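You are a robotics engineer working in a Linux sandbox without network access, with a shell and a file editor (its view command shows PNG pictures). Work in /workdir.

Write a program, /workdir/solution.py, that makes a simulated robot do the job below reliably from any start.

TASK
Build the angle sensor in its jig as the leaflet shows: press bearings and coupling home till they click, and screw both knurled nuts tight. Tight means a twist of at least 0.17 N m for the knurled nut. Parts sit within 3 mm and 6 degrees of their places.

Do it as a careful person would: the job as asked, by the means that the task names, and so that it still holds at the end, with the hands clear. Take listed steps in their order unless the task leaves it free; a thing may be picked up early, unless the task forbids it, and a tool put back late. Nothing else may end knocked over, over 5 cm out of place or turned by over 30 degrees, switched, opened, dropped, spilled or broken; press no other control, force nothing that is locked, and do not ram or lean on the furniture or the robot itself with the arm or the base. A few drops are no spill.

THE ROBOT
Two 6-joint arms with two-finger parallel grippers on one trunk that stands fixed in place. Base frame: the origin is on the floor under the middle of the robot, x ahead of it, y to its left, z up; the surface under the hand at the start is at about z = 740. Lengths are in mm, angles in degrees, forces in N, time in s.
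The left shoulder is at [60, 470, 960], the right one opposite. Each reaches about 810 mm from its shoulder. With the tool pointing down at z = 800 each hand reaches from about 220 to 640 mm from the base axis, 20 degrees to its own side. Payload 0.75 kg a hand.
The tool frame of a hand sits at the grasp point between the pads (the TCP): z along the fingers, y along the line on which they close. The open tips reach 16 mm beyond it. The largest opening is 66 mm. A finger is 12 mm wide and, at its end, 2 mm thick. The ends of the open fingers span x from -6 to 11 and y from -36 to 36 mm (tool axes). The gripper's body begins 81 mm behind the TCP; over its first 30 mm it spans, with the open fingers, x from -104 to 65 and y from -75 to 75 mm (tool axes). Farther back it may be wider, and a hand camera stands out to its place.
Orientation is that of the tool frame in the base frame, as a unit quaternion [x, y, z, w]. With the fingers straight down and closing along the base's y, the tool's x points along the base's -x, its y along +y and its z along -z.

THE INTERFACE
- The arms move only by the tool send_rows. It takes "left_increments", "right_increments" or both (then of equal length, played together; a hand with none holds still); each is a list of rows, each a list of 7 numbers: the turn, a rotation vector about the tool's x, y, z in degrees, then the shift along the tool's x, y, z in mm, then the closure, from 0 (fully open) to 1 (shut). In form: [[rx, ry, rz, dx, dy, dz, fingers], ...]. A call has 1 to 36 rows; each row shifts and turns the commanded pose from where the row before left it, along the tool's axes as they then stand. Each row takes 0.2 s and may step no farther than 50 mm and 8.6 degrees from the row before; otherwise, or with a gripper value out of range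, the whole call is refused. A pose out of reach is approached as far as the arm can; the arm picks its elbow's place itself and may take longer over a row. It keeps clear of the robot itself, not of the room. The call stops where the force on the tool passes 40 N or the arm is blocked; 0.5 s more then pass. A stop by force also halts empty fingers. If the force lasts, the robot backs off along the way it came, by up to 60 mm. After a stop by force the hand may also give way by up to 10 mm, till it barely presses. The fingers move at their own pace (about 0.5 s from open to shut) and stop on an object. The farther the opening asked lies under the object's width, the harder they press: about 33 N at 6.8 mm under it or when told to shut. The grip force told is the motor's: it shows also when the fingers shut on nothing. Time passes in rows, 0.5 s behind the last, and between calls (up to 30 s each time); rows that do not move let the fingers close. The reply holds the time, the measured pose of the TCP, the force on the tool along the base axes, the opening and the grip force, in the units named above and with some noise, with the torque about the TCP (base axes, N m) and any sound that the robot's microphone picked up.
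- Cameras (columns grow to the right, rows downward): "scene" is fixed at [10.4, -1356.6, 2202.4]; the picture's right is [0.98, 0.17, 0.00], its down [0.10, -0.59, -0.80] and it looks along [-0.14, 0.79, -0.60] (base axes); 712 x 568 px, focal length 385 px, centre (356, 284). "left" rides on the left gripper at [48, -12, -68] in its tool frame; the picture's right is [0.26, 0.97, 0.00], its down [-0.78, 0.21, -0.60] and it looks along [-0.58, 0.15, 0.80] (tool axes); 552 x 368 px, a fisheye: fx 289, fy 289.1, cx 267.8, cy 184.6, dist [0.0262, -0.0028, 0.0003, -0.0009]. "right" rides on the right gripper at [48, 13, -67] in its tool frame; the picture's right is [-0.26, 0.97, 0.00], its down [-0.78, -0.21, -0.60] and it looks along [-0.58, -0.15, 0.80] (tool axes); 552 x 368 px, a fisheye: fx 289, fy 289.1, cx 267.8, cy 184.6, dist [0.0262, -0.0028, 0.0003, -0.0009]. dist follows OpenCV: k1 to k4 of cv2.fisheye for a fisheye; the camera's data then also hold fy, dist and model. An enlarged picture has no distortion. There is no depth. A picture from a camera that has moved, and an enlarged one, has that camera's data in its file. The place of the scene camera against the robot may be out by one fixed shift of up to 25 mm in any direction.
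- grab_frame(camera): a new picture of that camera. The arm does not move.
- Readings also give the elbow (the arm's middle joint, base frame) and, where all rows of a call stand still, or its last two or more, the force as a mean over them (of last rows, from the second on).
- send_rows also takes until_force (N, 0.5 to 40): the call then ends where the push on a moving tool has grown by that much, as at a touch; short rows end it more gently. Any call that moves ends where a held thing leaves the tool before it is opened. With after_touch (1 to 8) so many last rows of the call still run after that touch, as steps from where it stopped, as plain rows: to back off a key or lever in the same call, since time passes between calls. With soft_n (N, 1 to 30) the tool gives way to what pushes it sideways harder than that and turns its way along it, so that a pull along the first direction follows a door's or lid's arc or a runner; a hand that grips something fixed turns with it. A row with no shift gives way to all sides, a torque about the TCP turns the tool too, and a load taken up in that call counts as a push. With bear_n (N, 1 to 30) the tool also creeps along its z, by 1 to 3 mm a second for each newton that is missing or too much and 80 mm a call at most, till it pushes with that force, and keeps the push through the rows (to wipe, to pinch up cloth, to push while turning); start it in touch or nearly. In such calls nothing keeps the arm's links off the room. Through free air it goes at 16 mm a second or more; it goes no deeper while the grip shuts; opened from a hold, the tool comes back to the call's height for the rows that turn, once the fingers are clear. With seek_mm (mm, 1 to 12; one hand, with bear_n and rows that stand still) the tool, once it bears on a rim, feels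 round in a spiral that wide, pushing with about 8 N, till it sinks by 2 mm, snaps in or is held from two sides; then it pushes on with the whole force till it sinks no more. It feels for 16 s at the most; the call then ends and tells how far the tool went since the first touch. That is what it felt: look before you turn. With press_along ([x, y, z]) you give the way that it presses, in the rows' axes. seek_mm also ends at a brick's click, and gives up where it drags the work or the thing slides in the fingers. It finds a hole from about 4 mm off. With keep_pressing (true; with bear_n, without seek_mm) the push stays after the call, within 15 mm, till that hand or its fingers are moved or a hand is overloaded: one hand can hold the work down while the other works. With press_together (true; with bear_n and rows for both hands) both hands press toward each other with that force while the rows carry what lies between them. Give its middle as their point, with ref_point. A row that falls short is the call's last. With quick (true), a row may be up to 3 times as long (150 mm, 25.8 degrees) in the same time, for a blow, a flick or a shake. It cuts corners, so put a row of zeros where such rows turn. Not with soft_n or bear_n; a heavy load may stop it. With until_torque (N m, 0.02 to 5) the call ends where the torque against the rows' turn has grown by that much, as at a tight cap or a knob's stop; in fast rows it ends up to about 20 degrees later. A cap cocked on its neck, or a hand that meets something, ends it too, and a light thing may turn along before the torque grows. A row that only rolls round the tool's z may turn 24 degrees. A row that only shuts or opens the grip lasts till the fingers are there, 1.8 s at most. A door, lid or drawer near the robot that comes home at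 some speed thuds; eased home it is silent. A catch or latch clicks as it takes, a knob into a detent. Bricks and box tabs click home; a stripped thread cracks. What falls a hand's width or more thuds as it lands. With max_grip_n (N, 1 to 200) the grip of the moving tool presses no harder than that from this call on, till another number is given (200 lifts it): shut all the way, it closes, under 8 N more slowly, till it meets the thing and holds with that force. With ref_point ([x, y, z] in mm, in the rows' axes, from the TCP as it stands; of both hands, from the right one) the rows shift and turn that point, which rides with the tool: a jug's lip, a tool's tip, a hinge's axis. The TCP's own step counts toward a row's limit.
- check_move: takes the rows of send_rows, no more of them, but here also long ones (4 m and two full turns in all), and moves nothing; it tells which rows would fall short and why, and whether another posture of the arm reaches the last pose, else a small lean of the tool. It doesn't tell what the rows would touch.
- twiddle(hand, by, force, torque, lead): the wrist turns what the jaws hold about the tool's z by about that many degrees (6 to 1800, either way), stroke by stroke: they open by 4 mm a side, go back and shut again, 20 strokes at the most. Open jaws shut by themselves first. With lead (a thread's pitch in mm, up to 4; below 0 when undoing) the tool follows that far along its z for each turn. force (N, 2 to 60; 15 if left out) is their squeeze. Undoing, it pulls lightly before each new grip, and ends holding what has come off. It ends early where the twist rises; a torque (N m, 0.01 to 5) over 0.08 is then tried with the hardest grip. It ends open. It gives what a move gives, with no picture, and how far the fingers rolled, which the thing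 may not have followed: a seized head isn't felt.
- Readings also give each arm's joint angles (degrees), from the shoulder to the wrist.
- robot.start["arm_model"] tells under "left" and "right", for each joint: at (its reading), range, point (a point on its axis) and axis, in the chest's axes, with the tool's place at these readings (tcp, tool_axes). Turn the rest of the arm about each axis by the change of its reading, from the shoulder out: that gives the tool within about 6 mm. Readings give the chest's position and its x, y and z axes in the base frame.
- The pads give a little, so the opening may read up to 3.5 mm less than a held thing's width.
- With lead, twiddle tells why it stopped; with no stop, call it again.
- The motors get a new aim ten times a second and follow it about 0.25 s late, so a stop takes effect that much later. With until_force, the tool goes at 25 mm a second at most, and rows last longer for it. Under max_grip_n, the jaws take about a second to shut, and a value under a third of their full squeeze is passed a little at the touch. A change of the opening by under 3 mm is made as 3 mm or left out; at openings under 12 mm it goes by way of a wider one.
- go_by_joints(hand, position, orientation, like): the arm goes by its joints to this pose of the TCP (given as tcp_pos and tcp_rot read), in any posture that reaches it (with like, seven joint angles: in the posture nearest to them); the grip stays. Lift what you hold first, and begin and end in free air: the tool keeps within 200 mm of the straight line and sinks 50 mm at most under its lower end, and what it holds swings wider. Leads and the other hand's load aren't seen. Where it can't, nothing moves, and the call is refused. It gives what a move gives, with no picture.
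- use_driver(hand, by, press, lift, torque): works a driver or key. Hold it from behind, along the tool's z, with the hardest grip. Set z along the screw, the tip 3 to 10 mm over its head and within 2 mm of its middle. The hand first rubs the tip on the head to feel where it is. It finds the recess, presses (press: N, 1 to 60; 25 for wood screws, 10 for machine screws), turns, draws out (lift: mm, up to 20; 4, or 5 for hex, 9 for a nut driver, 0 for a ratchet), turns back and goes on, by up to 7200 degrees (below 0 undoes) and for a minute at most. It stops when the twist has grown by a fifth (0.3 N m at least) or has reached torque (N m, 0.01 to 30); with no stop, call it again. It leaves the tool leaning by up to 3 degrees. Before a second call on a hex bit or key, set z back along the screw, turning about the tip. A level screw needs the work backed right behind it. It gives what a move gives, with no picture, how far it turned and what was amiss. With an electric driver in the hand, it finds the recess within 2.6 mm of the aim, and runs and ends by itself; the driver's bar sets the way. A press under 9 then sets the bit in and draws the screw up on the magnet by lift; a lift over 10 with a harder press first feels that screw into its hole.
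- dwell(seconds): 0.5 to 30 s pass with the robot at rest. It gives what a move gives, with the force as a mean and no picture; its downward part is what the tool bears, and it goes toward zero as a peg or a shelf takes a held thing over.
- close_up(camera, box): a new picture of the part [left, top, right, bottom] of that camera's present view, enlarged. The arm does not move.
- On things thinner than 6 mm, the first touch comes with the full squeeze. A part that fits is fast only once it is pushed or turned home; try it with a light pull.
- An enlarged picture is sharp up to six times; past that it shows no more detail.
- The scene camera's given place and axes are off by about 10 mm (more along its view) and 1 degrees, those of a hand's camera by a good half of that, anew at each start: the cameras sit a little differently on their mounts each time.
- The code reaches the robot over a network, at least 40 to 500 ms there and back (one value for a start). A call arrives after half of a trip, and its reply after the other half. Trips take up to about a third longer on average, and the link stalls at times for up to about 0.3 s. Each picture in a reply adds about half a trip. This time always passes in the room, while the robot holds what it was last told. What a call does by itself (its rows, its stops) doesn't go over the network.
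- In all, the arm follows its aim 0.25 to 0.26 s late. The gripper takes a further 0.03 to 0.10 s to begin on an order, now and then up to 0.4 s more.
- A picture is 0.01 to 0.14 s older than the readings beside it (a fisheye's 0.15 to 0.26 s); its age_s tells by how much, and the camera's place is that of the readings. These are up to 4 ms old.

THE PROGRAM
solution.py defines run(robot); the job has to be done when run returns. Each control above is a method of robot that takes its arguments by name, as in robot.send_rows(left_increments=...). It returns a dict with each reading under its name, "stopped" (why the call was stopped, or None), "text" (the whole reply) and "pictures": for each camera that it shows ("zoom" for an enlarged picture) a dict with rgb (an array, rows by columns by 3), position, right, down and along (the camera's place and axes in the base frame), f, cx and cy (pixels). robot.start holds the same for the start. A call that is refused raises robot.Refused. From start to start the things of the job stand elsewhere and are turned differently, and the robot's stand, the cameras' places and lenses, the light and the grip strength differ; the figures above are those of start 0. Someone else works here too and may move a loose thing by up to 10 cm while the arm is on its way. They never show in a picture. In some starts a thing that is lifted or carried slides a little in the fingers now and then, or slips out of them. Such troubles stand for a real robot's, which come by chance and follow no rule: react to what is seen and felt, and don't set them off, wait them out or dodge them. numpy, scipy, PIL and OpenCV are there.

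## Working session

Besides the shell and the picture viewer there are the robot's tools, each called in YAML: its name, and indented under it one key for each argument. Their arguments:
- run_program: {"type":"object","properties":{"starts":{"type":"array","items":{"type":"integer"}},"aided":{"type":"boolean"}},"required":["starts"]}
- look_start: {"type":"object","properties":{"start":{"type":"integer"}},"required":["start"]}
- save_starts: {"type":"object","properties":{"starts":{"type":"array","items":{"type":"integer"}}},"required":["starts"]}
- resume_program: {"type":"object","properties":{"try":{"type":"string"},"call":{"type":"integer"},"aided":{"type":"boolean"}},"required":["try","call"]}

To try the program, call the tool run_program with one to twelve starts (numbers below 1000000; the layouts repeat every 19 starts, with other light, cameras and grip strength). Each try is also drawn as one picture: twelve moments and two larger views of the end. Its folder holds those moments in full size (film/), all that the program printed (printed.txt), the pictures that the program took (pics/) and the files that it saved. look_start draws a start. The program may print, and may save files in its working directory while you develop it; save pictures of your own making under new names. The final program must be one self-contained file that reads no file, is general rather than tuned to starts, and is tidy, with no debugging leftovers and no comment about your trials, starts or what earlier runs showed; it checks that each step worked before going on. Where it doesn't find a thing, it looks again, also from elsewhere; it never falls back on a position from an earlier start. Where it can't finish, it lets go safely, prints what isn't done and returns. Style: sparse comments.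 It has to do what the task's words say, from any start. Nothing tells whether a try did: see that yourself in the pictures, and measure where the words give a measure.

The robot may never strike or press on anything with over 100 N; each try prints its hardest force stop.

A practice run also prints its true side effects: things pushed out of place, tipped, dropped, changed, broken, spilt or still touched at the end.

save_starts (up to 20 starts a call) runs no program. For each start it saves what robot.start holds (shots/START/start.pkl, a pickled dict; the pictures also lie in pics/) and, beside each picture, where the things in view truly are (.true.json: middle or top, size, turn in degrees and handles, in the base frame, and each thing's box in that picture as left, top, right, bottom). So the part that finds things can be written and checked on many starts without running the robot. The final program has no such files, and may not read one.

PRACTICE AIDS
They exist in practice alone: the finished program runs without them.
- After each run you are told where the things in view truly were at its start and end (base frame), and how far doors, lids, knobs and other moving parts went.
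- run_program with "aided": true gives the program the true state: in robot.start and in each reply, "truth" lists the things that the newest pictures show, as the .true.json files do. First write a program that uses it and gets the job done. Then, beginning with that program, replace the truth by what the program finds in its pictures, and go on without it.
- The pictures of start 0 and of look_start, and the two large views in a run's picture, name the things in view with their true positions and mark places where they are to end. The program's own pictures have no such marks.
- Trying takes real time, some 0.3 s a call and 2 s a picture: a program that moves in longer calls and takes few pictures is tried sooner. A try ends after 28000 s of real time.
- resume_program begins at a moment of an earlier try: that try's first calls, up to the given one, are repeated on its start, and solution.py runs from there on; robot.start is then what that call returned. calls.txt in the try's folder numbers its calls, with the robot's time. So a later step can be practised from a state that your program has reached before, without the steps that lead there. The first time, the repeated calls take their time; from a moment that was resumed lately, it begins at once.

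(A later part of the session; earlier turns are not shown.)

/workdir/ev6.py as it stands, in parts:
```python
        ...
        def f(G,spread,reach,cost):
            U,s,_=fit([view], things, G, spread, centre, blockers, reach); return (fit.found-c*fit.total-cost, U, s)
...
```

run_program:
  starts: [81,82,83,84,85,86,87,88,89,90,91,92]
  aided: false

```text
start 81: the program ran to its end; ended at 2814 s after 1055 calls; force stops 0; side effects: none; picture: runs/057_start81/film.png
truly, at the start (base frame, mm): red coil middle [564.0, 271.0, 759.0], turned -72.0 degrees; yellow coil middle [602.0, 355.0, 759.0], turned -72.0 degrees; blue coil middle [543.0, 336.0, 759.0], turned -72.0 degrees; red coil middle [644.0, 226.0, 759.0], turned -72.0 degrees; yellow coil middle [585.0, 206.0, 759.0], turned -72.0 degrees; blue coil middle [623.0, 290.0, 759.0], turned -72.0 degrees; sensor rotor middle [527.0, -212.0, 784.0], turned -105.0 degrees; brass collar middle [446.0, -242.0, 751.0], turned -105.0 degrees; bearing bridge middle [576.0, -298.0, 752.0], turned -105.0 degrees; white pillar middle [500.0, -309.0, 767.0], turned -105.0 degrees; white pillar middle [486.0, -362.0, 767.0], turned -105.0 degrees; ball bearing middle [671.0, 348.0, 750.0], turned -72.0 degrees; knurled nut middle [432.0, -292.0, 753.0], turned -105.0 degrees; ball bearing middle [696.0, 272.0, 750.0], turned -72.0 degrees; knurled nut middle [417.0, -346.0, 753.0], turned -105.0 degrees; shaft coupling middle [461.0, -186.0, 759.0], turned -105.0 degrees
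truly, at the end (base frame, mm): red coil middle [558.0, -31.0, 773.0], turned -120.0 degrees; yellow coil middle [576.0, 0.0, 773.0], turned -54.0 degrees; blue coil middle [522.0, -31.0, 773.0], turned -55.0 degrees; red coil middle [522.0, 31.0, 773.0], turned -73.0 degrees; yellow coil middle [504.0, 0.0, 773.0], turned -103.0 degrees; blue coil middle [559.0, 31.0, 773.0], turned 180.0 degrees; sensor rotor middle [540.0, 0.0, 797.0], turned -15.0 degrees; brass collar middle [540.0, 0.0, 796.0], turned -12.0 degrees; bearing bridge middle [540.0, 0.0, 808.0], turned -90.0 degrees; white pillar middle [540.0, -64.0, 781.0], turned 10.0 degrees; white pillar middle [540.0, 64.0, 781.0], turned -23.0 degrees; ball bearing middle [540.0, 0.0, 765.0], turned -101.0 degrees; knurled nut middle [540.0, -64.0, 817.0], turned 6.0 degrees; ball bearing middle [540.0, 0.0, 815.0], turned -95.0 degrees; knurled nut middle [540.0, 64.0, 817.0], turned -157.0 degrees; shaft coupling middle [540.0, 0.0, 835.0], turned -135.0 degrees
Once more, since stopped in row 7 (right hand): the held thing left the tool; the commanded pose is now the measured one
Once more, since the rotor is out of its bearing
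The angle sensor is built.

start 82: the program ran to its end; ended at 2246 s after 561 calls; force stops 0; side effects: none; picture: runs/057_start82/film.png
truly, at the start (base frame, mm): red coil middle [485.0, 265.0, 759.0], turned -103.0 degrees; yellow coil middle [561.0, 316.0, 759.0], turned -103.0 degrees; blue coil middle [501.0, 331.0, 759.0], turned -103.0 degrees; red coil middle [530.0, 184.0, 759.0], turned -103.0 degrees; yellow coil middle [469.0, 199.0, 759.0], turned -103.0 degrees; blue coil middle [545.0, 250.0, 759.0], turned -103.0 degrees; sensor rotor middle [618.0, -212.0, 784.0], turned -103.0 degrees; brass collar middle [538.0, -245.0, 751.0], turned -103.0 degrees; bearing bridge middle [670.0, -297.0, 752.0], turned -103.0 degrees; white pillar middle [595.0, -310.0, 767.0], turned -103.0 degrees; white pillar middle [582.0, -363.0, 767.0], turned -103.0 degrees; ball bearing middle [617.0, 274.0, 750.0], turned -103.0 degrees; knurled nut middle [526.0, -296.0, 753.0], turned -103.0 degrees; ball bearing middle [598.0, 197.0, 750.0], turned -103.0 degrees; knurled nut middle [513.0, -350.0, 753.0], turned -103.0 degrees; shaft coupling middle [551.0, -189.0, 759.0], turned -103.0 degrees
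truly, at the end (base frame, mm): red coil middle [558.0, -31.0, 773.0], turned -55.0 degrees; yellow coil middle [504.0, 0.0, 773.0], turned -59.0 degrees; blue coil middle [522.0, -31.0, 773.0], turned -68.0 degrees; red coil middle [522.0, 31.0, 773.0], turned -150.0 degrees; yellow coil middle [576.0, 0.0, 773.0], turned -51.0 degrees; blue coil middle [558.0, 32.0, 773.0], turned 163.0 degrees; sensor rotor middle [540.0, 0.0, 797.0], turned -140.0 degrees; brass collar middle [540.0, 0.0, 796.0], turned -28.0 degrees; bearing bridge middle [648.0, -22.0, 747.0], turned -69.0 degrees; white pillar middle [540.0, -64.0, 781.0], turned -143.0 degrees; white pillar middle [541.0, 64.0, 781.0], turned -26.0 degrees; ball bearing middle [540.0, 0.0, 765.0], turned -84.0 degrees; knurled nut middle [525.0, -296.0, 753.0], turned -103.0 degrees; ball bearing middle [598.0, 197.0, 750.0], turned -103.0 degrees; knurled nut middle [512.0, -351.0, 753.0], turned -103.0 degrees; shaft coupling middle [550.0, -189.0, 759.0], turned -103.0 degrees
Once more, since stopped in row 6 (left hand): the held thing left the tool; the commanded pose is now the measured one
Once more, since stopped in row 18 (right hand): the held thing left the tool; the commanded pose is now the measured one
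Once more, since there is no way to take the bridge
Once more, since there is no way to take the bridge
Giving up, since the bridge cannot be found
Not done: bridge, second bearing, nut, nut, coupling

start 83: the program ran to its end; ended at 1374 s after 775 calls; force stops 0; side effects: none; picture: runs/057_start83/film.png
truly, at the start (base frame, mm): red coil middle [540.0, 289.0, 759.0], turned -69.0 degrees; yellow coil middle [574.0, 375.0, 759.0], turned -69.0 degrees; blue coil middle [516.0, 352.0, 759.0], turned -69.0 degrees; red coil middle [623.0, 248.0, 759.0], turned -69.0 degrees; yellow coil middle [565.0, 226.0, 759.0], turned -69.0 degrees; blue coil middle [598.0, 311.0, 759.0], turned -69.0 degrees; sensor rotor middle [485.0, -206.0, 784.0], turned -73.0 degrees; brass collar middle [433.0, -275.0, 751.0], turned -73.0 degrees; bearing bridge middle [573.0, -252.0, 752.0], turned -73.0 degrees; white pillar middle [515.0, -302.0, 767.0], turned -73.0 degrees; white pillar middle [531.0, -354.0, 767.0], turned -73.0 degrees; ball bearing middle [643.0, 372.0, 750.0], turned -69.0 degrees; knurled nut middle [449.0, -324.0, 753.0], turned -73.0 degrees; ball bearing middle [672.0, 297.0, 750.0], turned -69.0 degrees; knurled nut middle [465.0, -378.0, 753.0], turned -73.0 degrees; shaft coupling middle [416.0, -219.0, 759.0], turned -73.0 degrees
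truly, at the end (base frame, mm): red coil middle [558.0, -31.0, 773.0], turned -139.0 degrees; blue coil middle [522.0, -31.0, 773.0], turned -44.0 degrees; red coil middle [522.0, 32.0, 773.0], turned -47.0 degrees; yellow coil middle [504.0, 1.0, 773.0], turned -25.0 degrees; blue coil middle [558.0, 31.0, 773.0], turned -85.0 degrees; sensor rotor middle [540.0, 0.0, 797.0], turned 5.0 degrees; bearing bridge middle [540.0, 1.0, 808.0], turned -90.0 degrees; white pillar middle [539.0, -63.0, 781.0], turned -7.0 degrees; white pillar middle [540.0, 64.0, 781.0], turned -95.0 degrees; knurled nut middle [540.0, -64.0, 817.0], turned -115.0 degrees; ball bearing middle [540.0, 1.0, 815.0], turned -136.0 degrees; knurled nut middle [540.0, 64.0, 817.0], turned 3.0 degrees; rotor parts holder middle [501.0, -274.0, 748.0], turned -73.0 degrees; coil holder middle [595.0, 310.0, 743.0], turned -69.0 degrees; stator plate middle [540.0, 0.0, 784.0], turned -90.0 degrees
Once more, since the bridge is not where it was
Once more, since stopped in row 6 (right hand): the held thing left the tool; the commanded pose is now the measured one
The angle sensor is built.

start 84: the program ran to its end; ended at 1591 s after 929 calls; force stops 0; side effects: none; picture: runs/057_start84/film.png
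truly, at the start (base frame, mm): red coil middle [409.0, 304.0, 759.0], turned -103.0 degrees; yellow coil middle [485.0, 356.0, 759.0], turned -103.0 degrees; blue coil middle [424.0, 370.0, 759.0], turned -103.0 degrees; red coil middle [454.0, 224.0, 759.0], turned -103.0 degrees; yellow coil middle [394.0, 237.0, 759.0], turned -103.0 degrees; blue coil middle [470.0, 290.0, 759.0], turned -103.0 degrees; sensor rotor middle [596.0, -246.0, 784.0], turned -92.0 degrees; brass collar middle [524.0, -293.0, 751.0], turned -92.0 degrees; bearing bridge middle [663.0, -318.0, 752.0], turned -92.0 degrees; white pillar middle [592.0, -345.0, 767.0], turned -92.0 degrees; white pillar middle [590.0, -400.0, 767.0], turned -92.0 degrees; ball bearing middle [541.0, 315.0, 750.0], turned -103.0 degrees; knurled nut middle [522.0, -345.0, 753.0], turned -92.0 degrees; ball bearing middle [523.0, 237.0, 750.0], turned -103.0 degrees; knurled nut middle [520.0, -401.0, 753.0], turned -92.0 degrees; shaft coupling middle [526.0, -235.0, 759.0], turned -92.0 degrees
truly, at the end (base frame, mm): red coil middle [558.0, -31.0, 773.0], turned -17.0 degrees; yellow coil middle [504.0, 1.0, 773.0], turned -30.0 degrees; blue coil middle [522.0, -31.0, 773.0], turned -46.0 degrees; red coil middle [522.0, 32.0, 773.0], turned -25.0 degrees; blue coil middle [558.0, 32.0, 773.0], turned -95.0 degrees; sensor rotor middle [540.0, 0.0, 797.0], turned -25.0 degrees; bearing bridge middle [540.0, -1.0, 808.0], turned -90.0 degrees; white pillar middle [539.0, -64.0, 781.0], turned -4.0 degrees; white pillar middle [540.0, 64.0, 781.0], turned -108.0 degrees; knurled nut middle [540.0, -64.0, 817.0], turned -56.0 degrees; ball bearing middle [540.0, -1.0, 815.0], turned -175.0 degrees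; knurled nut middle [540.0, 64.0, 817.0], turned -114.0 degrees; shaft coupling middle [540.0, 0.0, 835.0], turned -130.0 degrees; coil holder middle [466.0, 291.0, 743.0], turned -103.0 degrees; rotor parts holder middle [588.0, -315.0, 748.0], turned -92.0 degrees; stator plate middle [540.0, 0.0, 784.0], turned -90.0 degrees
Once more, since the coil is not where it was
Once more, since the coupling would not go in
The angle sensor is built.

start 85: the program ran to its end; ended at 1479 s after 832 calls; force stops 0; side effects: none; picture: runs/057_start85/film.png
truly, at the start (base frame, mm): red coil middle [498.0, 191.0, 759.0], turned -100.0 degrees; yellow coil middle [437.0, 202.0, 759.0], turned -100.0 degrees; blue coil middle [510.0, 258.0, 759.0], turned -100.0 degrees; sensor rotor middle [610.0, -222.0, 784.0], turned -80.0 degrees; brass collar middle [549.0, -284.0, 751.0], turned -80.0 degrees; bearing bridge middle [691.0, -279.0, 752.0], turned -80.0 degrees; white pillar middle [627.0, -321.0, 767.0], turned -80.0 degrees; white pillar middle [636.0, -375.0, 767.0], turned -80.0 degrees; ball bearing middle [580.0, 286.0, 750.0], turned -100.0 degrees; knurled nut middle [558.0, -335.0, 753.0], turned -80.0 degrees; ball bearing middle [566.0, 207.0, 750.0], turned -100.0 degrees; knurled nut middle [568.0, -390.0, 753.0], turned -80.0 degrees; shaft coupling middle [540.0, -226.0, 759.0], turned -80.0 degrees; rotor parts holder middle [617.0, -292.0, 748.0], turned -80.0 degrees; stator plate middle [540.0, 0.0, 784.0], turned -90.0 degrees; coil holder middle [506.0, 259.0, 743.0], turned -100.0 degrees
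truly, at the end (base frame, mm): yellow coil middle [504.0, 0.0, 773.0], turned -45.0 degrees; blue coil middle [522.0, -31.0, 773.0], turned -55.0 degrees; red coil middle [523.0, 32.0, 773.0], turned -151.0 degrees; blue coil middle [558.0, 31.0, 773.0], turned -100.0 degrees; sensor rotor middle [540.0, 0.0, 797.0], turned -118.0 degrees; bearing bridge middle [540.0, 1.0, 808.0], turned -90.0 degrees; white pillar middle [540.0, 65.0, 781.0], turned -22.0 degrees; white pillar middle [539.0, -63.0, 781.0], turned 9.0 degrees; knurled nut middle [540.0, -64.0, 817.0], turned -33.0 degrees; ball bearing middle [540.0, 1.0, 815.0], turned -145.0 degrees; knurled nut middle [540.0, 64.0, 817.0], turned -109.0 degrees; shaft coupling middle [540.0, 0.0, 835.0], turned 5.0 degrees; coil holder middle [506.0, 259.0, 743.0], turned -100.0 degrees; rotor parts holder middle [617.0, -292.0, 748.0], turned -80.0 degrees; stator plate middle [540.0, 0.0, 784.0], turned -90.0 degrees
Once more, since stopped in row 6 (left hand): the held thing left the tool; the commanded pose is now the measured one
The angle sensor is built.

start 86: the program ran to its end; ended at 1440 s after 751 calls; force stops 0; side effects: none; picture: runs/057_start86/film.png
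truly, at the start (base frame, mm): red coil middle [414.0, 261.0, 759.0], turned -101.0 degrees; yellow coil middle [488.0, 317.0, 759.0], turned -101.0 degrees; blue coil middle [427.0, 328.0, 759.0], turned -101.0 degrees; red coil middle [462.0, 183.0, 759.0], turned -101.0 degrees; yellow coil middle [401.0, 195.0, 759.0], turned -101.0 degrees; blue coil middle [475.0, 250.0, 759.0], turned -101.0 degrees; sensor rotor middle [509.0, -234.0, 784.0], turned -99.0 degrees; brass collar middle [432.0, -273.0, 751.0], turned -99.0 degrees; bearing bridge middle [567.0, -314.0, 752.0], turned -99.0 degrees; white pillar middle [493.0, -333.0, 767.0], turned -99.0 degrees; white pillar middle [485.0, -387.0, 767.0], turned -99.0 degrees; ball bearing middle [545.0, 277.0, 750.0], turned -101.0 degrees; knurled nut middle [424.0, -324.0, 753.0], turned -99.0 degrees; ball bearing middle [530.0, 199.0, 750.0], turned -101.0 degrees; knurled nut middle [415.0, -379.0, 753.0], turned -99.0 degrees; shaft coupling middle [441.0, -215.0, 759.0], turned -99.0 degrees
truly, at the end (base frame, mm): red coil middle [558.0, -31.0, 773.0], turned -42.0 degrees; yellow coil middle [504.0, 1.0, 773.0], turned -39.0 degrees; blue coil middle [522.0, -31.0, 773.0], turned -36.0 degrees; red coil middle [522.0, 32.0, 773.0], turned -47.0 degrees; yellow coil middle [576.0, 0.0, 773.0], turned -29.0 degrees; blue coil middle [558.0, 32.0, 773.0], turned -95.0 degrees; sensor rotor middle [540.0, 0.0, 797.0], turned -7.0 degrees; brass collar middle [540.0, 0.0, 796.0], turned -49.0 degrees; bearing bridge middle [540.0, 1.0, 808.0], turned -90.0 degrees; white pillar middle [539.0, -64.0, 781.0], turned 6.0 degrees; white pillar middle [540.0, 64.0, 781.0], turned -119.0 degrees;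 ball bearing middle [540.0, 0.0, 765.0], turned -60.0 degrees; knurled nut middle [540.0, -64.0, 817.0], turned 24.0 degrees; ball bearing middle [540.0, 1.0, 815.0], turned -149.0 degrees; knurled nut middle [540.0, 64.0, 817.0], turned -158.0 degrees; shaft coupling middle [540.0, 0.0, 835.0], turned -11.0 degrees
The angle sensor is built.

start 87: the program ran to its end; ended at 1480 s after 789 calls; force stops 0; side effects: none; picture: runs/057_start87/film.png
truly, at the start (base frame, mm): red coil middle [522.0, 325.0, 759.0], turned -98.0 degrees; yellow coil middle [594.0, 384.0, 759.0], turned -98.0 degrees; red coil middle [574.0, 249.0, 759.0], turned -98.0 degrees; yellow coil middle [512.0, 258.0, 759.0], turned -98.0 degrees; blue coil middle [584.0, 316.0, 759.0], turned -98.0 degrees; sensor rotor middle [647.0, -213.0, 784.0], turned -102.0 degrees; brass collar middle [568.0, -248.0, 751.0], turned -102.0 degrees; bearing bridge middle [701.0, -296.0, 752.0], turned -102.0 degrees; white pillar middle [626.0, -311.0, 767.0], turned -102.0 degrees; white pillar middle [615.0, -365.0, 767.0], turned -102.0 degrees; ball bearing middle [653.0, 346.0, 750.0], turned -98.0 degrees; knurled nut middle [557.0, -299.0, 753.0], turned -102.0 degrees; ball bearing middle [641.0, 267.0, 750.0], turned -98.0 degrees; knurled nut middle [546.0, -354.0, 753.0], turned -102.0 degrees; rotor parts holder middle [627.0, -281.0, 748.0], turned -102.0 degrees; stator plate middle [540.0, 0.0, 784.0], turned -90.0 degrees
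truly, at the end (base frame, mm): red coil middle [558.0, -31.0, 773.0], turned -50.0 degrees; yellow coil middle [504.0, 1.0, 773.0], turned -161.0 degrees; blue coil middle [522.0, -31.0, 773.0], turned -64.0 degrees; red coil middle [523.0, 32.0, 773.0], turned -162.0 degrees; blue coil middle [558.0, 31.0, 773.0], turned -104.0 degrees; sensor rotor middle [540.0, 0.0, 797.0], turned -109.0 degrees; bearing bridge middle [540.0, 1.0, 808.0], turned -89.0 degrees; white pillar middle [540.0, -63.0, 781.0], turned -45.0 degrees; white pillar middle [541.0, 65.0, 781.0], turned -117.0 degrees; knurled nut middle [540.0, -64.0, 817.0], turned -131.0 degrees; ball bearing middle [540.0, 1.0, 815.0], turned -84.0 degrees; knurled nut middle [540.0, 64.0, 817.0], turned -128.0 degrees; coil holder middle [580.0, 317.0, 743.0], turned -98.0 degrees; rotor parts holder middle [627.0, -281.0, 748.0], turned -102.0 degrees; stator plate middle [540.0, 0.0, 784.0], turned -90.0 degrees
Once more, since stopped in row 6 (left hand): the held thing left the tool; the commanded pose is now the measured one
Once more, since the coil is not where it was
Once more, since stopped in row 15 (right hand): the held thing left the tool; the commanded pose is now the measured one
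The angle sensor is built.

start 88: the program ran to its end; ended at 1525 s after 797 calls; force stops 0; side effects: none; picture: runs/057_start88/film.png
truly, at the start (base frame, mm): blue coil middle [447.0, 307.0, 759.0], turned -86.0 degrees; red coil middle [518.0, 176.0, 759.0], turned -86.0 degrees; yellow coil middle [456.0, 172.0, 759.0], turned -86.0 degrees; blue coil middle [514.0, 244.0, 759.0], turned -86.0 degrees; sensor rotor middle [630.0, -209.0, 784.0], turned -96.0 degrees; brass collar middle [555.0, -252.0, 751.0], turned -96.0 degrees; bearing bridge middle [692.0, -286.0, 752.0], turned -96.0 degrees; white pillar middle [619.0, -308.0, 767.0], turned -96.0 degrees; white pillar middle [614.0, -363.0, 767.0], turned -96.0 degrees; ball bearing middle [575.0, 288.0, 750.0], turned -86.0 degrees; knurled nut middle [550.0, -303.0, 753.0], turned -96.0 degrees; ball bearing middle [580.0, 208.0, 750.0], turned -86.0 degrees; knurled nut middle [544.0, -359.0, 753.0], turned -96.0 degrees; shaft coupling middle [561.0, -194.0, 759.0], turned -96.0 degrees; stator plate middle [540.0, 0.0, 784.0], turned -90.0 degrees; rotor parts holder middle [618.0, -278.0, 748.0], turned -96.0 degrees
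truly, at the end (base frame, mm): red coil middle [558.0, -31.0, 773.0], turned -16.0 degrees; yellow coil middle [504.0, 0.0, 773.0], turned -21.0 degrees; blue coil middle [522.0, -31.0, 773.0], turned -9.0 degrees; red coil middle [522.0, 31.0, 773.0], turned -135.0 degrees; blue coil middle [558.0, 31.0, 773.0], turned 169.0 degrees; sensor rotor middle [540.0, 0.0, 797.0], turned -53.0 degrees; bearing bridge middle [540.0, 0.0, 808.0], turned -90.0 degrees; white pillar middle [540.0, -64.0, 781.0], turned -108.0 degrees; white pillar middle [539.0, 64.0, 781.0], turned -27.0 degrees; knurled nut middle [540.0, -64.0, 817.0], turned -130.0 degrees; ball bearing middle [540.0, 0.0, 815.0], turned -53.0 degrees; knurled nut middle [540.0, 64.0, 817.0], turned -121.0 degrees; shaft coupling middle [540.0, 0.0, 835.0], turned -135.0 degrees; coil holder middle [510.0, 243.0, 743.0], turned -86.0 degrees; rotor parts holder middle [617.0, -278.0, 748.0], turned -96.0 degrees; stator plate middle [540.0, 0.0, 784.0], turned -90.0 degrees
Once more, since the stator plate cannot be found
The angle sensor is built.

start 89: the program ran to its end; ended at 1457 s after 770 calls; force stops 0; side effects: none; picture: runs/057_start89/film.png
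truly, at the start (base frame, mm): red coil middle [537.0, 301.0, 759.0], turned -95.0 degrees; yellow coil middle [605.0, 363.0, 759.0], turned -95.0 degrees; blue coil middle [543.0, 369.0, 759.0], turned -95.0 degrees; red coil middle [593.0, 228.0, 759.0], turned -95.0 degrees; yellow coil middle [531.0, 233.0, 759.0], turned -95.0 degrees; blue coil middle [599.0, 296.0, 759.0], turned -95.0 degrees; sensor rotor middle [515.0, -202.0, 784.0], turned -86.0 degrees; brass collar middle [449.0, -256.0, 751.0], turned -86.0 degrees; bearing bridge middle [590.0, -267.0, 752.0], turned -86.0 degrees; white pillar middle [522.0, -301.0, 767.0], turned -86.0 degrees; white pillar middle [525.0, -356.0, 767.0], turned -86.0 degrees; ball bearing middle [667.0, 330.0, 750.0], turned -95.0 degrees; knurled nut middle [452.0, -308.0, 753.0], turned -86.0 degrees; ball bearing middle [659.0, 250.0, 750.0], turned -95.0 degrees; knurled nut middle [456.0, -364.0, 753.0], turned -86.0 degrees; shaft coupling middle [445.0, -198.0, 759.0], turned -86.0 degrees
truly, at the end (base frame, mm): red coil middle [557.0, -32.0, 773.0], turned -175.0 degrees; yellow coil middle [503.0, -1.0, 773.0], turned -150.0 degrees; blue coil middle [521.0, -32.0, 773.0], turned 170.0 degrees; red coil middle [522.0, 31.0, 773.0], turned -66.0 degrees; blue coil middle [558.0, 30.0, 773.0], turned 165.0 degrees; sensor rotor middle [540.0, -1.0, 797.0], turned -35.0 degrees; bearing bridge middle [540.0, 0.0, 808.0], turned -90.0 degrees; white pillar middle [539.0, -65.0, 781.0], turned -41.0 degrees; white pillar middle [540.0, 64.0, 781.0], turned -118.0 degrees; ball bearing middle [540.0, 0.0, 765.0], turned -89.0 degrees; knurled nut middle [540.0, -64.0, 817.0], turned 32.0 degrees;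 ball bearing middle [540.0, 0.0, 815.0], turned -95.0 degrees; knurled nut middle [540.0, 64.0, 817.0], turned 13.0 degrees; shaft coupling middle [540.0, -1.0, 835.0], turned 5.0 degrees; rotor parts holder middle [515.0, -272.0, 748.0], turned -86.0 degrees; coil holder middle [595.0, 296.0, 743.0], turned -95.0 degrees
The angle sensor is built.

start 90: the program ran to its end; ended at 1413 s after 805 calls; force stops 0; side effects: none; picture: runs/057_start90/film.png
truly, at the start (base frame, mm): red coil middle [437.0, 288.0, 759.0], turned -76.0 degrees; yellow coil middle [482.0, 369.0, 759.0], turned -76.0 degrees; blue coil middle [421.0, 354.0, 759.0], turned -76.0 degrees; red coil middle [513.0, 237.0, 759.0], turned -76.0 degrees; yellow coil middle [453.0, 222.0, 759.0], turned -76.0 degrees; blue coil middle [498.0, 303.0, 759.0], turned -76.0 degrees; sensor rotor middle [634.0, -201.0, 784.0], turned -103.0 degrees; brass collar middle [555.0, -234.0, 751.0], turned -103.0 degrees; bearing bridge middle [687.0, -284.0, 752.0], turned -103.0 degrees; white pillar middle [612.0, -298.0, 767.0], turned -103.0 degrees; white pillar middle [600.0, -352.0, 767.0], turned -103.0 degrees; ball bearing middle [550.0, 357.0, 750.0], turned -76.0 degrees; knurled nut middle [544.0, -285.0, 753.0], turned -103.0 degrees; ball bearing middle [569.0, 279.0, 750.0], turned -76.0 degrees; knurled nut middle [531.0, -339.0, 753.0], turned -103.0 degrees; shaft coupling middle [568.0, -177.0, 759.0], turned -103.0 degrees
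truly, at the end (base frame, mm): red coil middle [558.0, -32.0, 773.0], turned -16.0 degrees; yellow coil middle [504.0, 0.0, 773.0], turned -6.0 degrees; blue coil middle [522.0, -31.0, 773.0], turned -37.0 degrees; red coil middle [522.0, 31.0, 773.0], turned -26.0 degrees; blue coil middle [558.0, 30.0, 773.0], turned 180.0 degrees; sensor rotor middle [540.0, 0.0, 797.0], turned -76.0 degrees; bearing bridge middle [540.0, -1.0, 808.0], turned -90.0 degrees; white pillar middle [540.0, -64.0, 781.0], turned -40.0 degrees; white pillar middle [540.0, 63.0, 781.0], turned -28.0 degrees; knurled nut middle [540.0, -64.0, 817.0], turned -145.0 degrees; ball bearing middle [540.0, -1.0, 815.0], turned -70.0 degrees; knurled nut middle [540.0, 64.0, 817.0], turned -133.0 degrees; shaft coupling middle [540.0, 0.0, 835.0], turned -139.0 degrees; coil holder middle [494.0, 302.0, 743.0], turned -77.0 degrees; rotor parts holder middle [613.0, -268.0, 748.0], turned -103.0 degrees; stator plate middle [540.0, 0.0, 784.0], turned -90.0 degrees
Once more, since stopped in row 31 (left hand): the held thing left the tool; the commanded pose is now the measured one
The angle sensor is built.

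start 91: the program ran to its end; ended at 1320 s after 730 calls; force stops 0; side effects: none; picture: runs/057_start91/film.png
truly, at the start (base frame, mm): red coil middle [502.0, 272.0, 759.0], turned -93.0 degrees; yellow coil middle [567.0, 337.0, 759.0], turned -93.0 degrees; blue coil middle [505.0, 340.0, 759.0], turned -93.0 degrees; red coil middle [560.0, 202.0, 759.0], turned -93.0 degrees; yellow coil middle [498.0, 205.0, 759.0], turned -93.0 degrees; blue coil middle [564.0, 270.0, 759.0], turned -93.0 degrees; sensor rotor middle [551.0, -240.0, 784.0], turned -84.0 degrees; brass collar middle [486.0, -297.0, 751.0], turned -84.0 degrees; bearing bridge middle [627.0, -302.0, 752.0], turned -84.0 degrees; white pillar middle [561.0, -339.0, 767.0], turned -84.0 degrees; white pillar middle [567.0, -394.0, 767.0], turned -84.0 degrees; ball bearing middle [630.0, 306.0, 750.0], turned -93.0 degrees; knurled nut middle [492.0, -349.0, 753.0], turned -84.0 degrees; ball bearing middle [626.0, 227.0, 750.0], turned -93.0 degrees; knurled nut middle [498.0, -405.0, 753.0], turned -84.0 degrees; shaft coupling middle [480.0, -239.0, 759.0], turned -84.0 degrees
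truly, at the end (base frame, mm): red coil middle [557.0, -32.0, 773.0], turned -45.0 degrees; yellow coil middle [503.0, 0.0, 773.0], turned -150.0 degrees; blue coil middle [521.0, -32.0, 773.0], turned -69.0 degrees; red coil middle [521.0, 31.0, 773.0], turned -60.0 degrees; blue coil middle [557.0, 31.0, 773.0], turned -101.0 degrees; sensor rotor middle [540.0, 0.0, 797.0], turned -3.0 degrees; bearing bridge middle [540.0, 0.0, 808.0], turned -90.0 degrees; white pillar middle [539.0, -64.0, 781.0], turned 7.0 degrees; white pillar middle [540.0, 63.0, 781.0], turned -107.0 degrees; knurled nut middle [540.0, -64.0, 817.0], turned 20.0 degrees; ball bearing middle [540.0, 0.0, 815.0], turned -66.0 degrees; knurled nut middle [540.0, 64.0, 817.0], turned -113.0 degrees; shaft coupling middle [540.0, 0.0, 835.0], turned 5.0 degrees; rotor parts holder middle [553.0, -310.0, 748.0], turned -84.0 degrees; coil holder middle [560.0, 270.0, 743.0], turned -93.0 degrees; stator plate middle [540.0, 0.0, 784.0], turned -90.0 degrees
The angle sensor is built.

start 92: the program ran to its end; ended at 1298 s after 735 calls; force stops 1, the hardest at 40 N; side effects: none; picture: runs/057_start92/film.png
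truly, at the start (base frame, mm): red coil middle [571.0, 254.0, 759.0], turned -77.0 degrees; blue coil middle [556.0, 320.0, 759.0], turned -77.0 degrees; red coil middle [646.0, 201.0, 759.0], turned -77.0 degrees; yellow coil middle [586.0, 187.0, 759.0], turned -77.0 degrees; sensor rotor middle [508.0, -206.0, 784.0], turned -118.0 degrees; brass collar middle [423.0, -217.0, 751.0], turned -118.0 degrees; bearing bridge middle [537.0, -300.0, 752.0], turned -118.0 degrees; white pillar middle [461.0, -294.0, 767.0], turned -118.0 degrees; white pillar middle [435.0, -342.0, 767.0], turned -118.0 degrees; knurled nut middle [398.0, -263.0, 753.0], turned -118.0 degrees; knurled nut middle [372.0, -312.0, 753.0], turned -118.0 degrees; shaft coupling middle [450.0, -166.0, 759.0], turned -118.0 degrees; rotor parts holder middle [471.0, -265.0, 748.0], turned -118.0 degrees; stator plate middle [540.0, 0.0, 784.0], turned -90.0 degrees
truly, at the end (base frame, mm): blue coil middle [522.0, -31.0, 773.0], turned -69.0 degrees; red coil middle [523.0, 32.0, 773.0], turned -90.0 degrees; yellow coil middle [504.0, 1.0, 773.0], turned -32.0 degrees; blue coil middle [558.0, 32.0, 773.0], turned -173.0 degrees; sensor rotor middle [540.0, 0.0, 797.0], turned -35.0 degrees; bearing bridge middle [540.0, 0.0, 808.0], turned -90.0 degrees; white pillar middle [539.0, -64.0, 781.0], turned -10.0 degrees; white pillar middle [540.0, 65.0, 781.0], turned -13.0 degrees; ball bearing middle [540.0, 0.0, 815.0], turned -99.0 degrees; knurled nut middle [540.0, 64.0, 817.0], turned -178.0 degrees; shaft coupling middle [540.0, 0.0, 835.0], turned -66.0 degrees; rotor parts holder middle [470.0, -265.0, 748.0], turned -118.0 degrees; coil holder middle [627.0, 266.0, 743.0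], turned -77.0 degrees; stator plate middle [540.0, 0.0, 784.0], turned -90.0 degrees
Once more, since stopped in row 2 (right hand): the force on the tool passed its limit at 40 N (the readings are from after the stop); the commanded pose is now the measured one
The angle sensor is built.
```

```bash
cd /workdir && cmp solution.py old/v57/solution.py && python3 - <<'EOF'
import glob,cv2,numpy as np
ims=[]
for s in range(81,93):
    fs=sorted(glob.glob('runs/057_start%d/pics/*.png'%s),key=lambda f:int(f.split('/')[-1].split('_')[0]))
    im=cv2.imread(fs[-1]); im=cv2.resize(im,None,fx=0.9,fy=0.9,interpolation=cv2.INTER_AREA)
    cv2.putText(im,str(s),(6,26),0,0.9,(0,255,255),2); ims.append(im)
cv2.imwrite('pics/end57.png',np.vstack([np.hstack(ims[i:i+3]) for i in range(0,12,3)]))
for s in (81,82,92):
    fs=sorted(glob.glob('runs/057_start%d/pics/*.png'%s),key=lambda f:int(f.split('/')[-1].split('_')[0]))
    print(s,len(fs),[f.split('/')[-1][:-4] for f in fs][-70:])
EOF
grep -n 'go_by_joints' runs/057_start81/calls.txt runs/057_start82/calls.txt runs/057_start92/calls.txt
```

```text
81 208 ['696_right', '707_right', '711_left', '714_left', '722_left', '725_left', '728_left', '733_left', '739_left', '745_left', '755_right', '758_right', '767_right', '770_right', '773_right', '781_right', '785_left', '791_left', '796_left', '800_left', '804_left', '812_left', '820_left', '829_left', '837_left', '841_left', '849_left', '858_left', '866_left', '874_left', '880_left', '886_left', '891_left', '896_left', '902_left', '907_left', '915_left', '920_left', '929_right', '932_right', '937_right', '940_right', '943_right', '951_right', '955_right', '961_right', '965_right', '969_right', '973_right', '981_right', '989_right', '998_right', '1006_right', '1010_right', '1018_right',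 '1026_right', '1031_right', '1040_right', '1047_right', '1052_right', '1057_right', '1063_right', '1071_right', '1080_right', '1083_right', '1088_right', '1091_right', '1094_right', '1108_right', '1122_right']
82 135 ['342_right', '347_right', '351_right', '354_right', '358_right', '367_right', '371_right', '374_right', '381_right', '384_right', '387_right', '406_right', '409_right', '412_right', '420_right', '423_right', '426_right', '440_right', '443_right', '446_right', '451_right', '460_right', '464_right', '467_right', '471_right', '474_right', '478_right', '481_right', '485_right', '488_right', '492_right', '495_right', '499_right', '502_right', '506_right', '509_right', '513_right', '516_right', '520_right', '523_right', '527_right', '530_right', '534_right', '537_right', '540_right', '544_right', '547_right', '550_right', '554_right', '557_right', '560_right', '564_right', '567_right', '570_right', '574_right', '577_right', '580_right', '584_right', '587_right', '590_right', '594_right', '597_right', '600_right', '604_right', '607_right', '610_right', '613_right', '617_right', '620_right', '623_right']
92 140 ['364_right', '367_right', '386_right', '389_right', '392_right', '397_right', '400_right', '404_right', '416_right', '419_right', '422_right', '429_right', '432_right', '435_right', '443_right', '457_right', '461_left', '464_left', '469_left', '473_left', '476_left', '485_left', '493_left', '498_left', '513_right', '516_right', '522_right', '526_right', '529_right', '535_right', '539_left', '542_left', '546_left', '551_left', '555_left', '564_left', '572_left', '581_left', '589_left', '594_left', '602_left', '611_left', '616_left', '621_left', '629_right', '632_right', '637_right', '640_right', '643_right', '655_right', '658_right', '664_right', '668_right',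 '672_right', '676_right', '685_right', '693_right', '702_right', '710_right', '714_right', '723_right', '732_right', '742_right', '747_right', '753_right', '756_right', '761_right', '765_right', '768_right', '790_right']
runs/057_start81/calls.txt:1:1 2.0 s go_by_joints
runs/057_start81/calls.txt:2:2 3.8 s go_by_joints
runs/057_start81/calls.txt:3:3 5.4 s go_by_joints
runs/057_start81/calls.txt:17:17 42.9 s go_by_joints
runs/057_start81/calls.txt:434:434 792.4 s go_by_joints
runs/057_start82/calls.txt:1:1 1.6 s go_by_joints
runs/057_start82/calls.txt:2:2 3.1 s go_by_joints
runs/057_start82/calls.txt:3:3 4.5 s go_by_joints
runs/057_start82/calls.txt:17:17 36.7 s go_by_joints
runs/057_start82/calls.txt:173:173 279.1 s go_by_joints
runs/057_start82/calls.txt:411:411 635.2 s go_by_joints
runs/057_start92/calls.txt:1:1 2.1 s go_by_joints
runs/057_start92/calls.txt:2:2 3.4 s go_by_joints
runs/057_start92/calls.txt:3:3 4.7 s go_by_joints
runs/057_start92/calls.txt:17:17 37.5 s go_by_joints
runs/057_start92/calls.txt:729:729 1268.5 s go_by_joints
```

View /workdir/pics/end57.png

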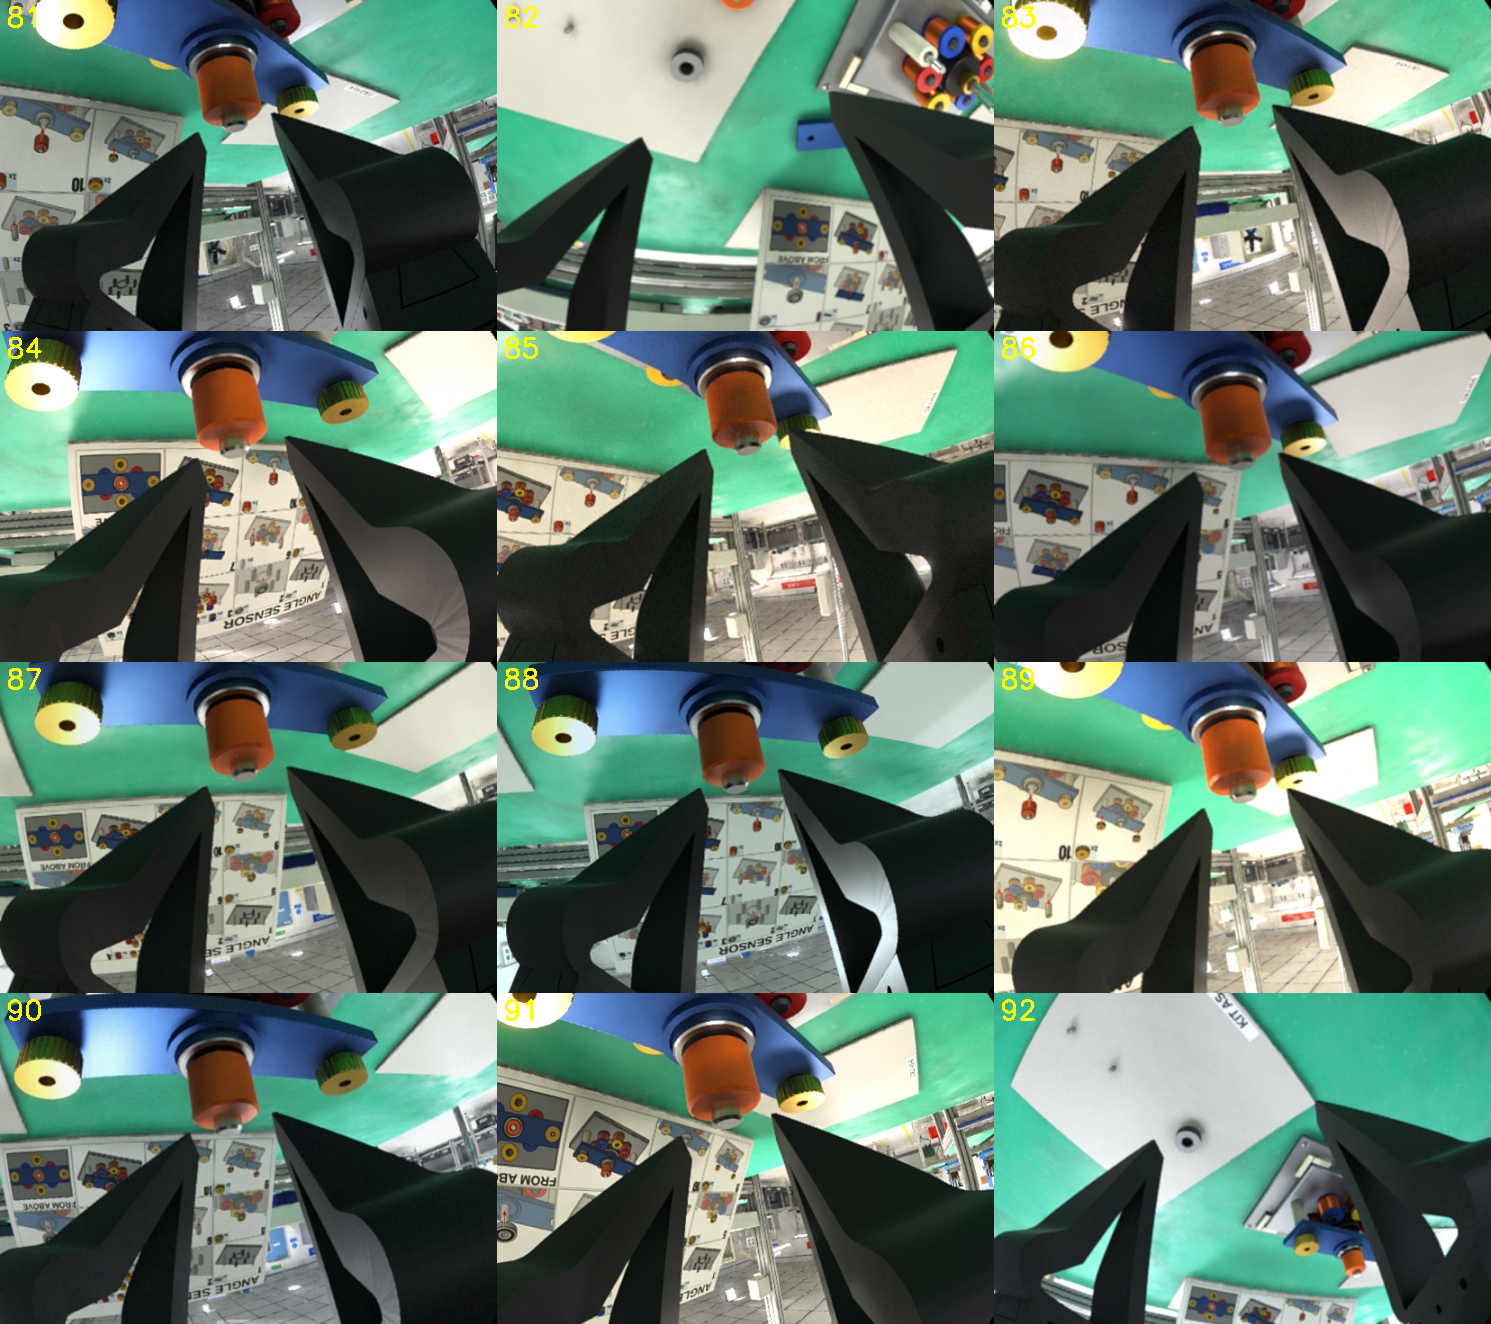

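```bash
cd /workdir && python3 - <<'EOF'
import glob,cv2,numpy as np
def around(s,call,ks):
    calls=[l.split() for l in open('runs/057_start%d/calls.txt'%s)]
    n=sum(c[-1]=='grab_frame' for c in calls if int(c[0])<call)
    fs=sorted((f for f in glob.glob('runs/057_start%d/pics/*.png'%s) if '/000_' not in f),key=lambda f:int(f.split('/')[-1].split('_')[0]))
    out=[]
    for k in ks:
        f=fs[min(n+k,len(fs)-1)]; im=cv2.resize(cv2.imread(f),None,fx=0.9,fy=0.9,interpolation=cv2.INTER_AREA)
        cv2.putText(im,'%d %s %s'%(s,'before' if k<0 else 'after',f.split('/')[-1][:-4]),(6,24),0,0.7,(0,255,255),2); out.append(im)
    return np.hstack(out)
cv2.imwrite('pics/inc57.png',np.vstack([around(81,434,(-2,-1,0)),around(81,434,(1,3,5)),around(82,411,(-1,0,1)),around(92,729,(-2,-1,0))]))
EOF
sed -n 714,735p runs/057_start92/calls.txt | tr '\n' ';'; grep -c 'left the tool' runs/057_start*/printed.txt
```

```text
714 1246.6 s send_rows;715 1247.8 s send_rows;716 1249.0 s send_rows;717 1250.6 s send_rows;718 1252.0 s send_rows;719 1253.4 s send_rows;720 1255.0 s send_rows;721 1256.4 s send_rows;722 1257.8 s send_rows;723 1259.2 s send_rows;724 1260.6 s send_rows;725 1262.0 s send_rows;726 1262.8 s send_rows;727 1264.4 s dwell;728 1267.6 s send_rows;729 1268.5 s go_by_joints;730 1271.1 s send_rows;731 1272.5 s send_rows;732 1273.6 s dwell;733 1273.7 s grab_frame;734 1295.9 s send_rows;735 1298.3 s send_rows;runs/057_start81/printed.txt:1
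runs/057_start82/printed.txt:2
runs/057_start83/printed.txt:1
runs/057_start84/printed.txt:0
runs/057_start85/printed.txt:1
runs/057_start86/printed.txt:0
runs/057_start87/printed.txt:2
runs/057_start88/printed.txt:0
runs/057_start89/printed.txt:0
runs/057_start90/printed.txt:1
runs/057_start91/printed.txt:0
runs/057_start92/printed.txt:0
```

View /workdir/pics/inc57.png

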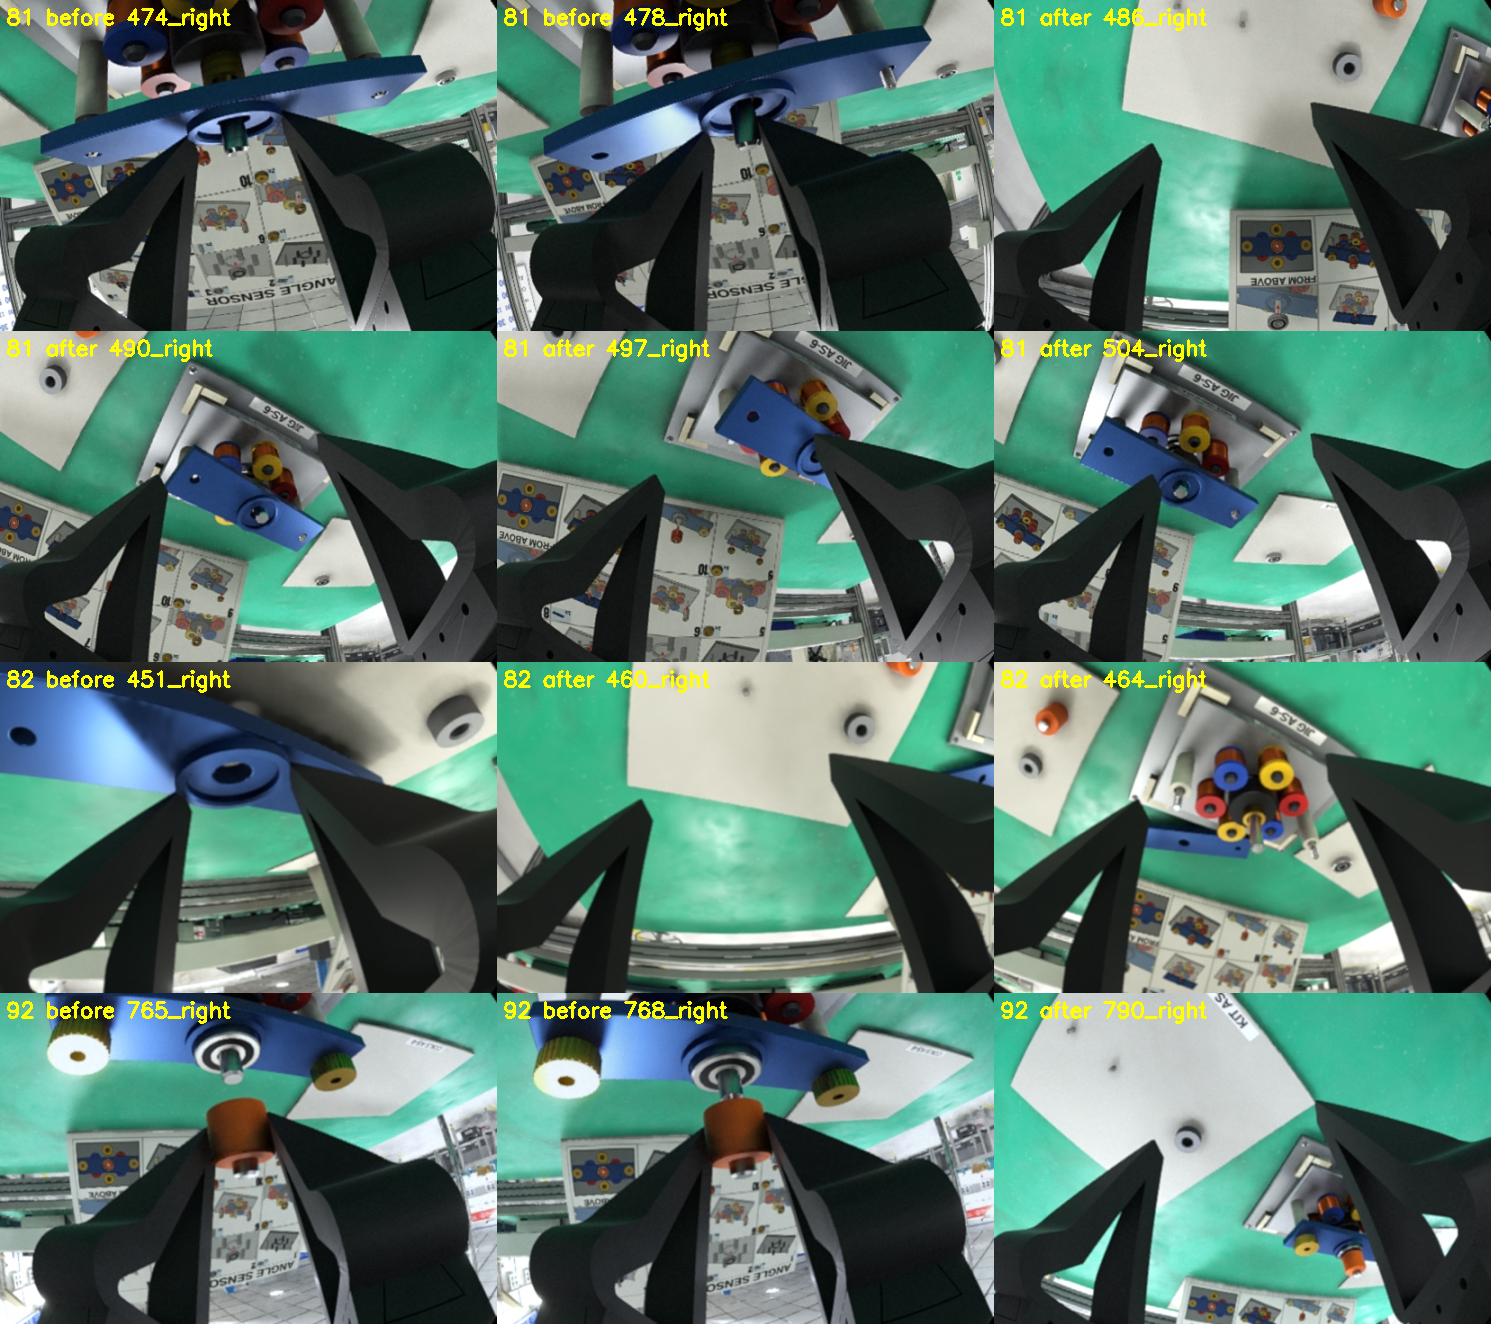

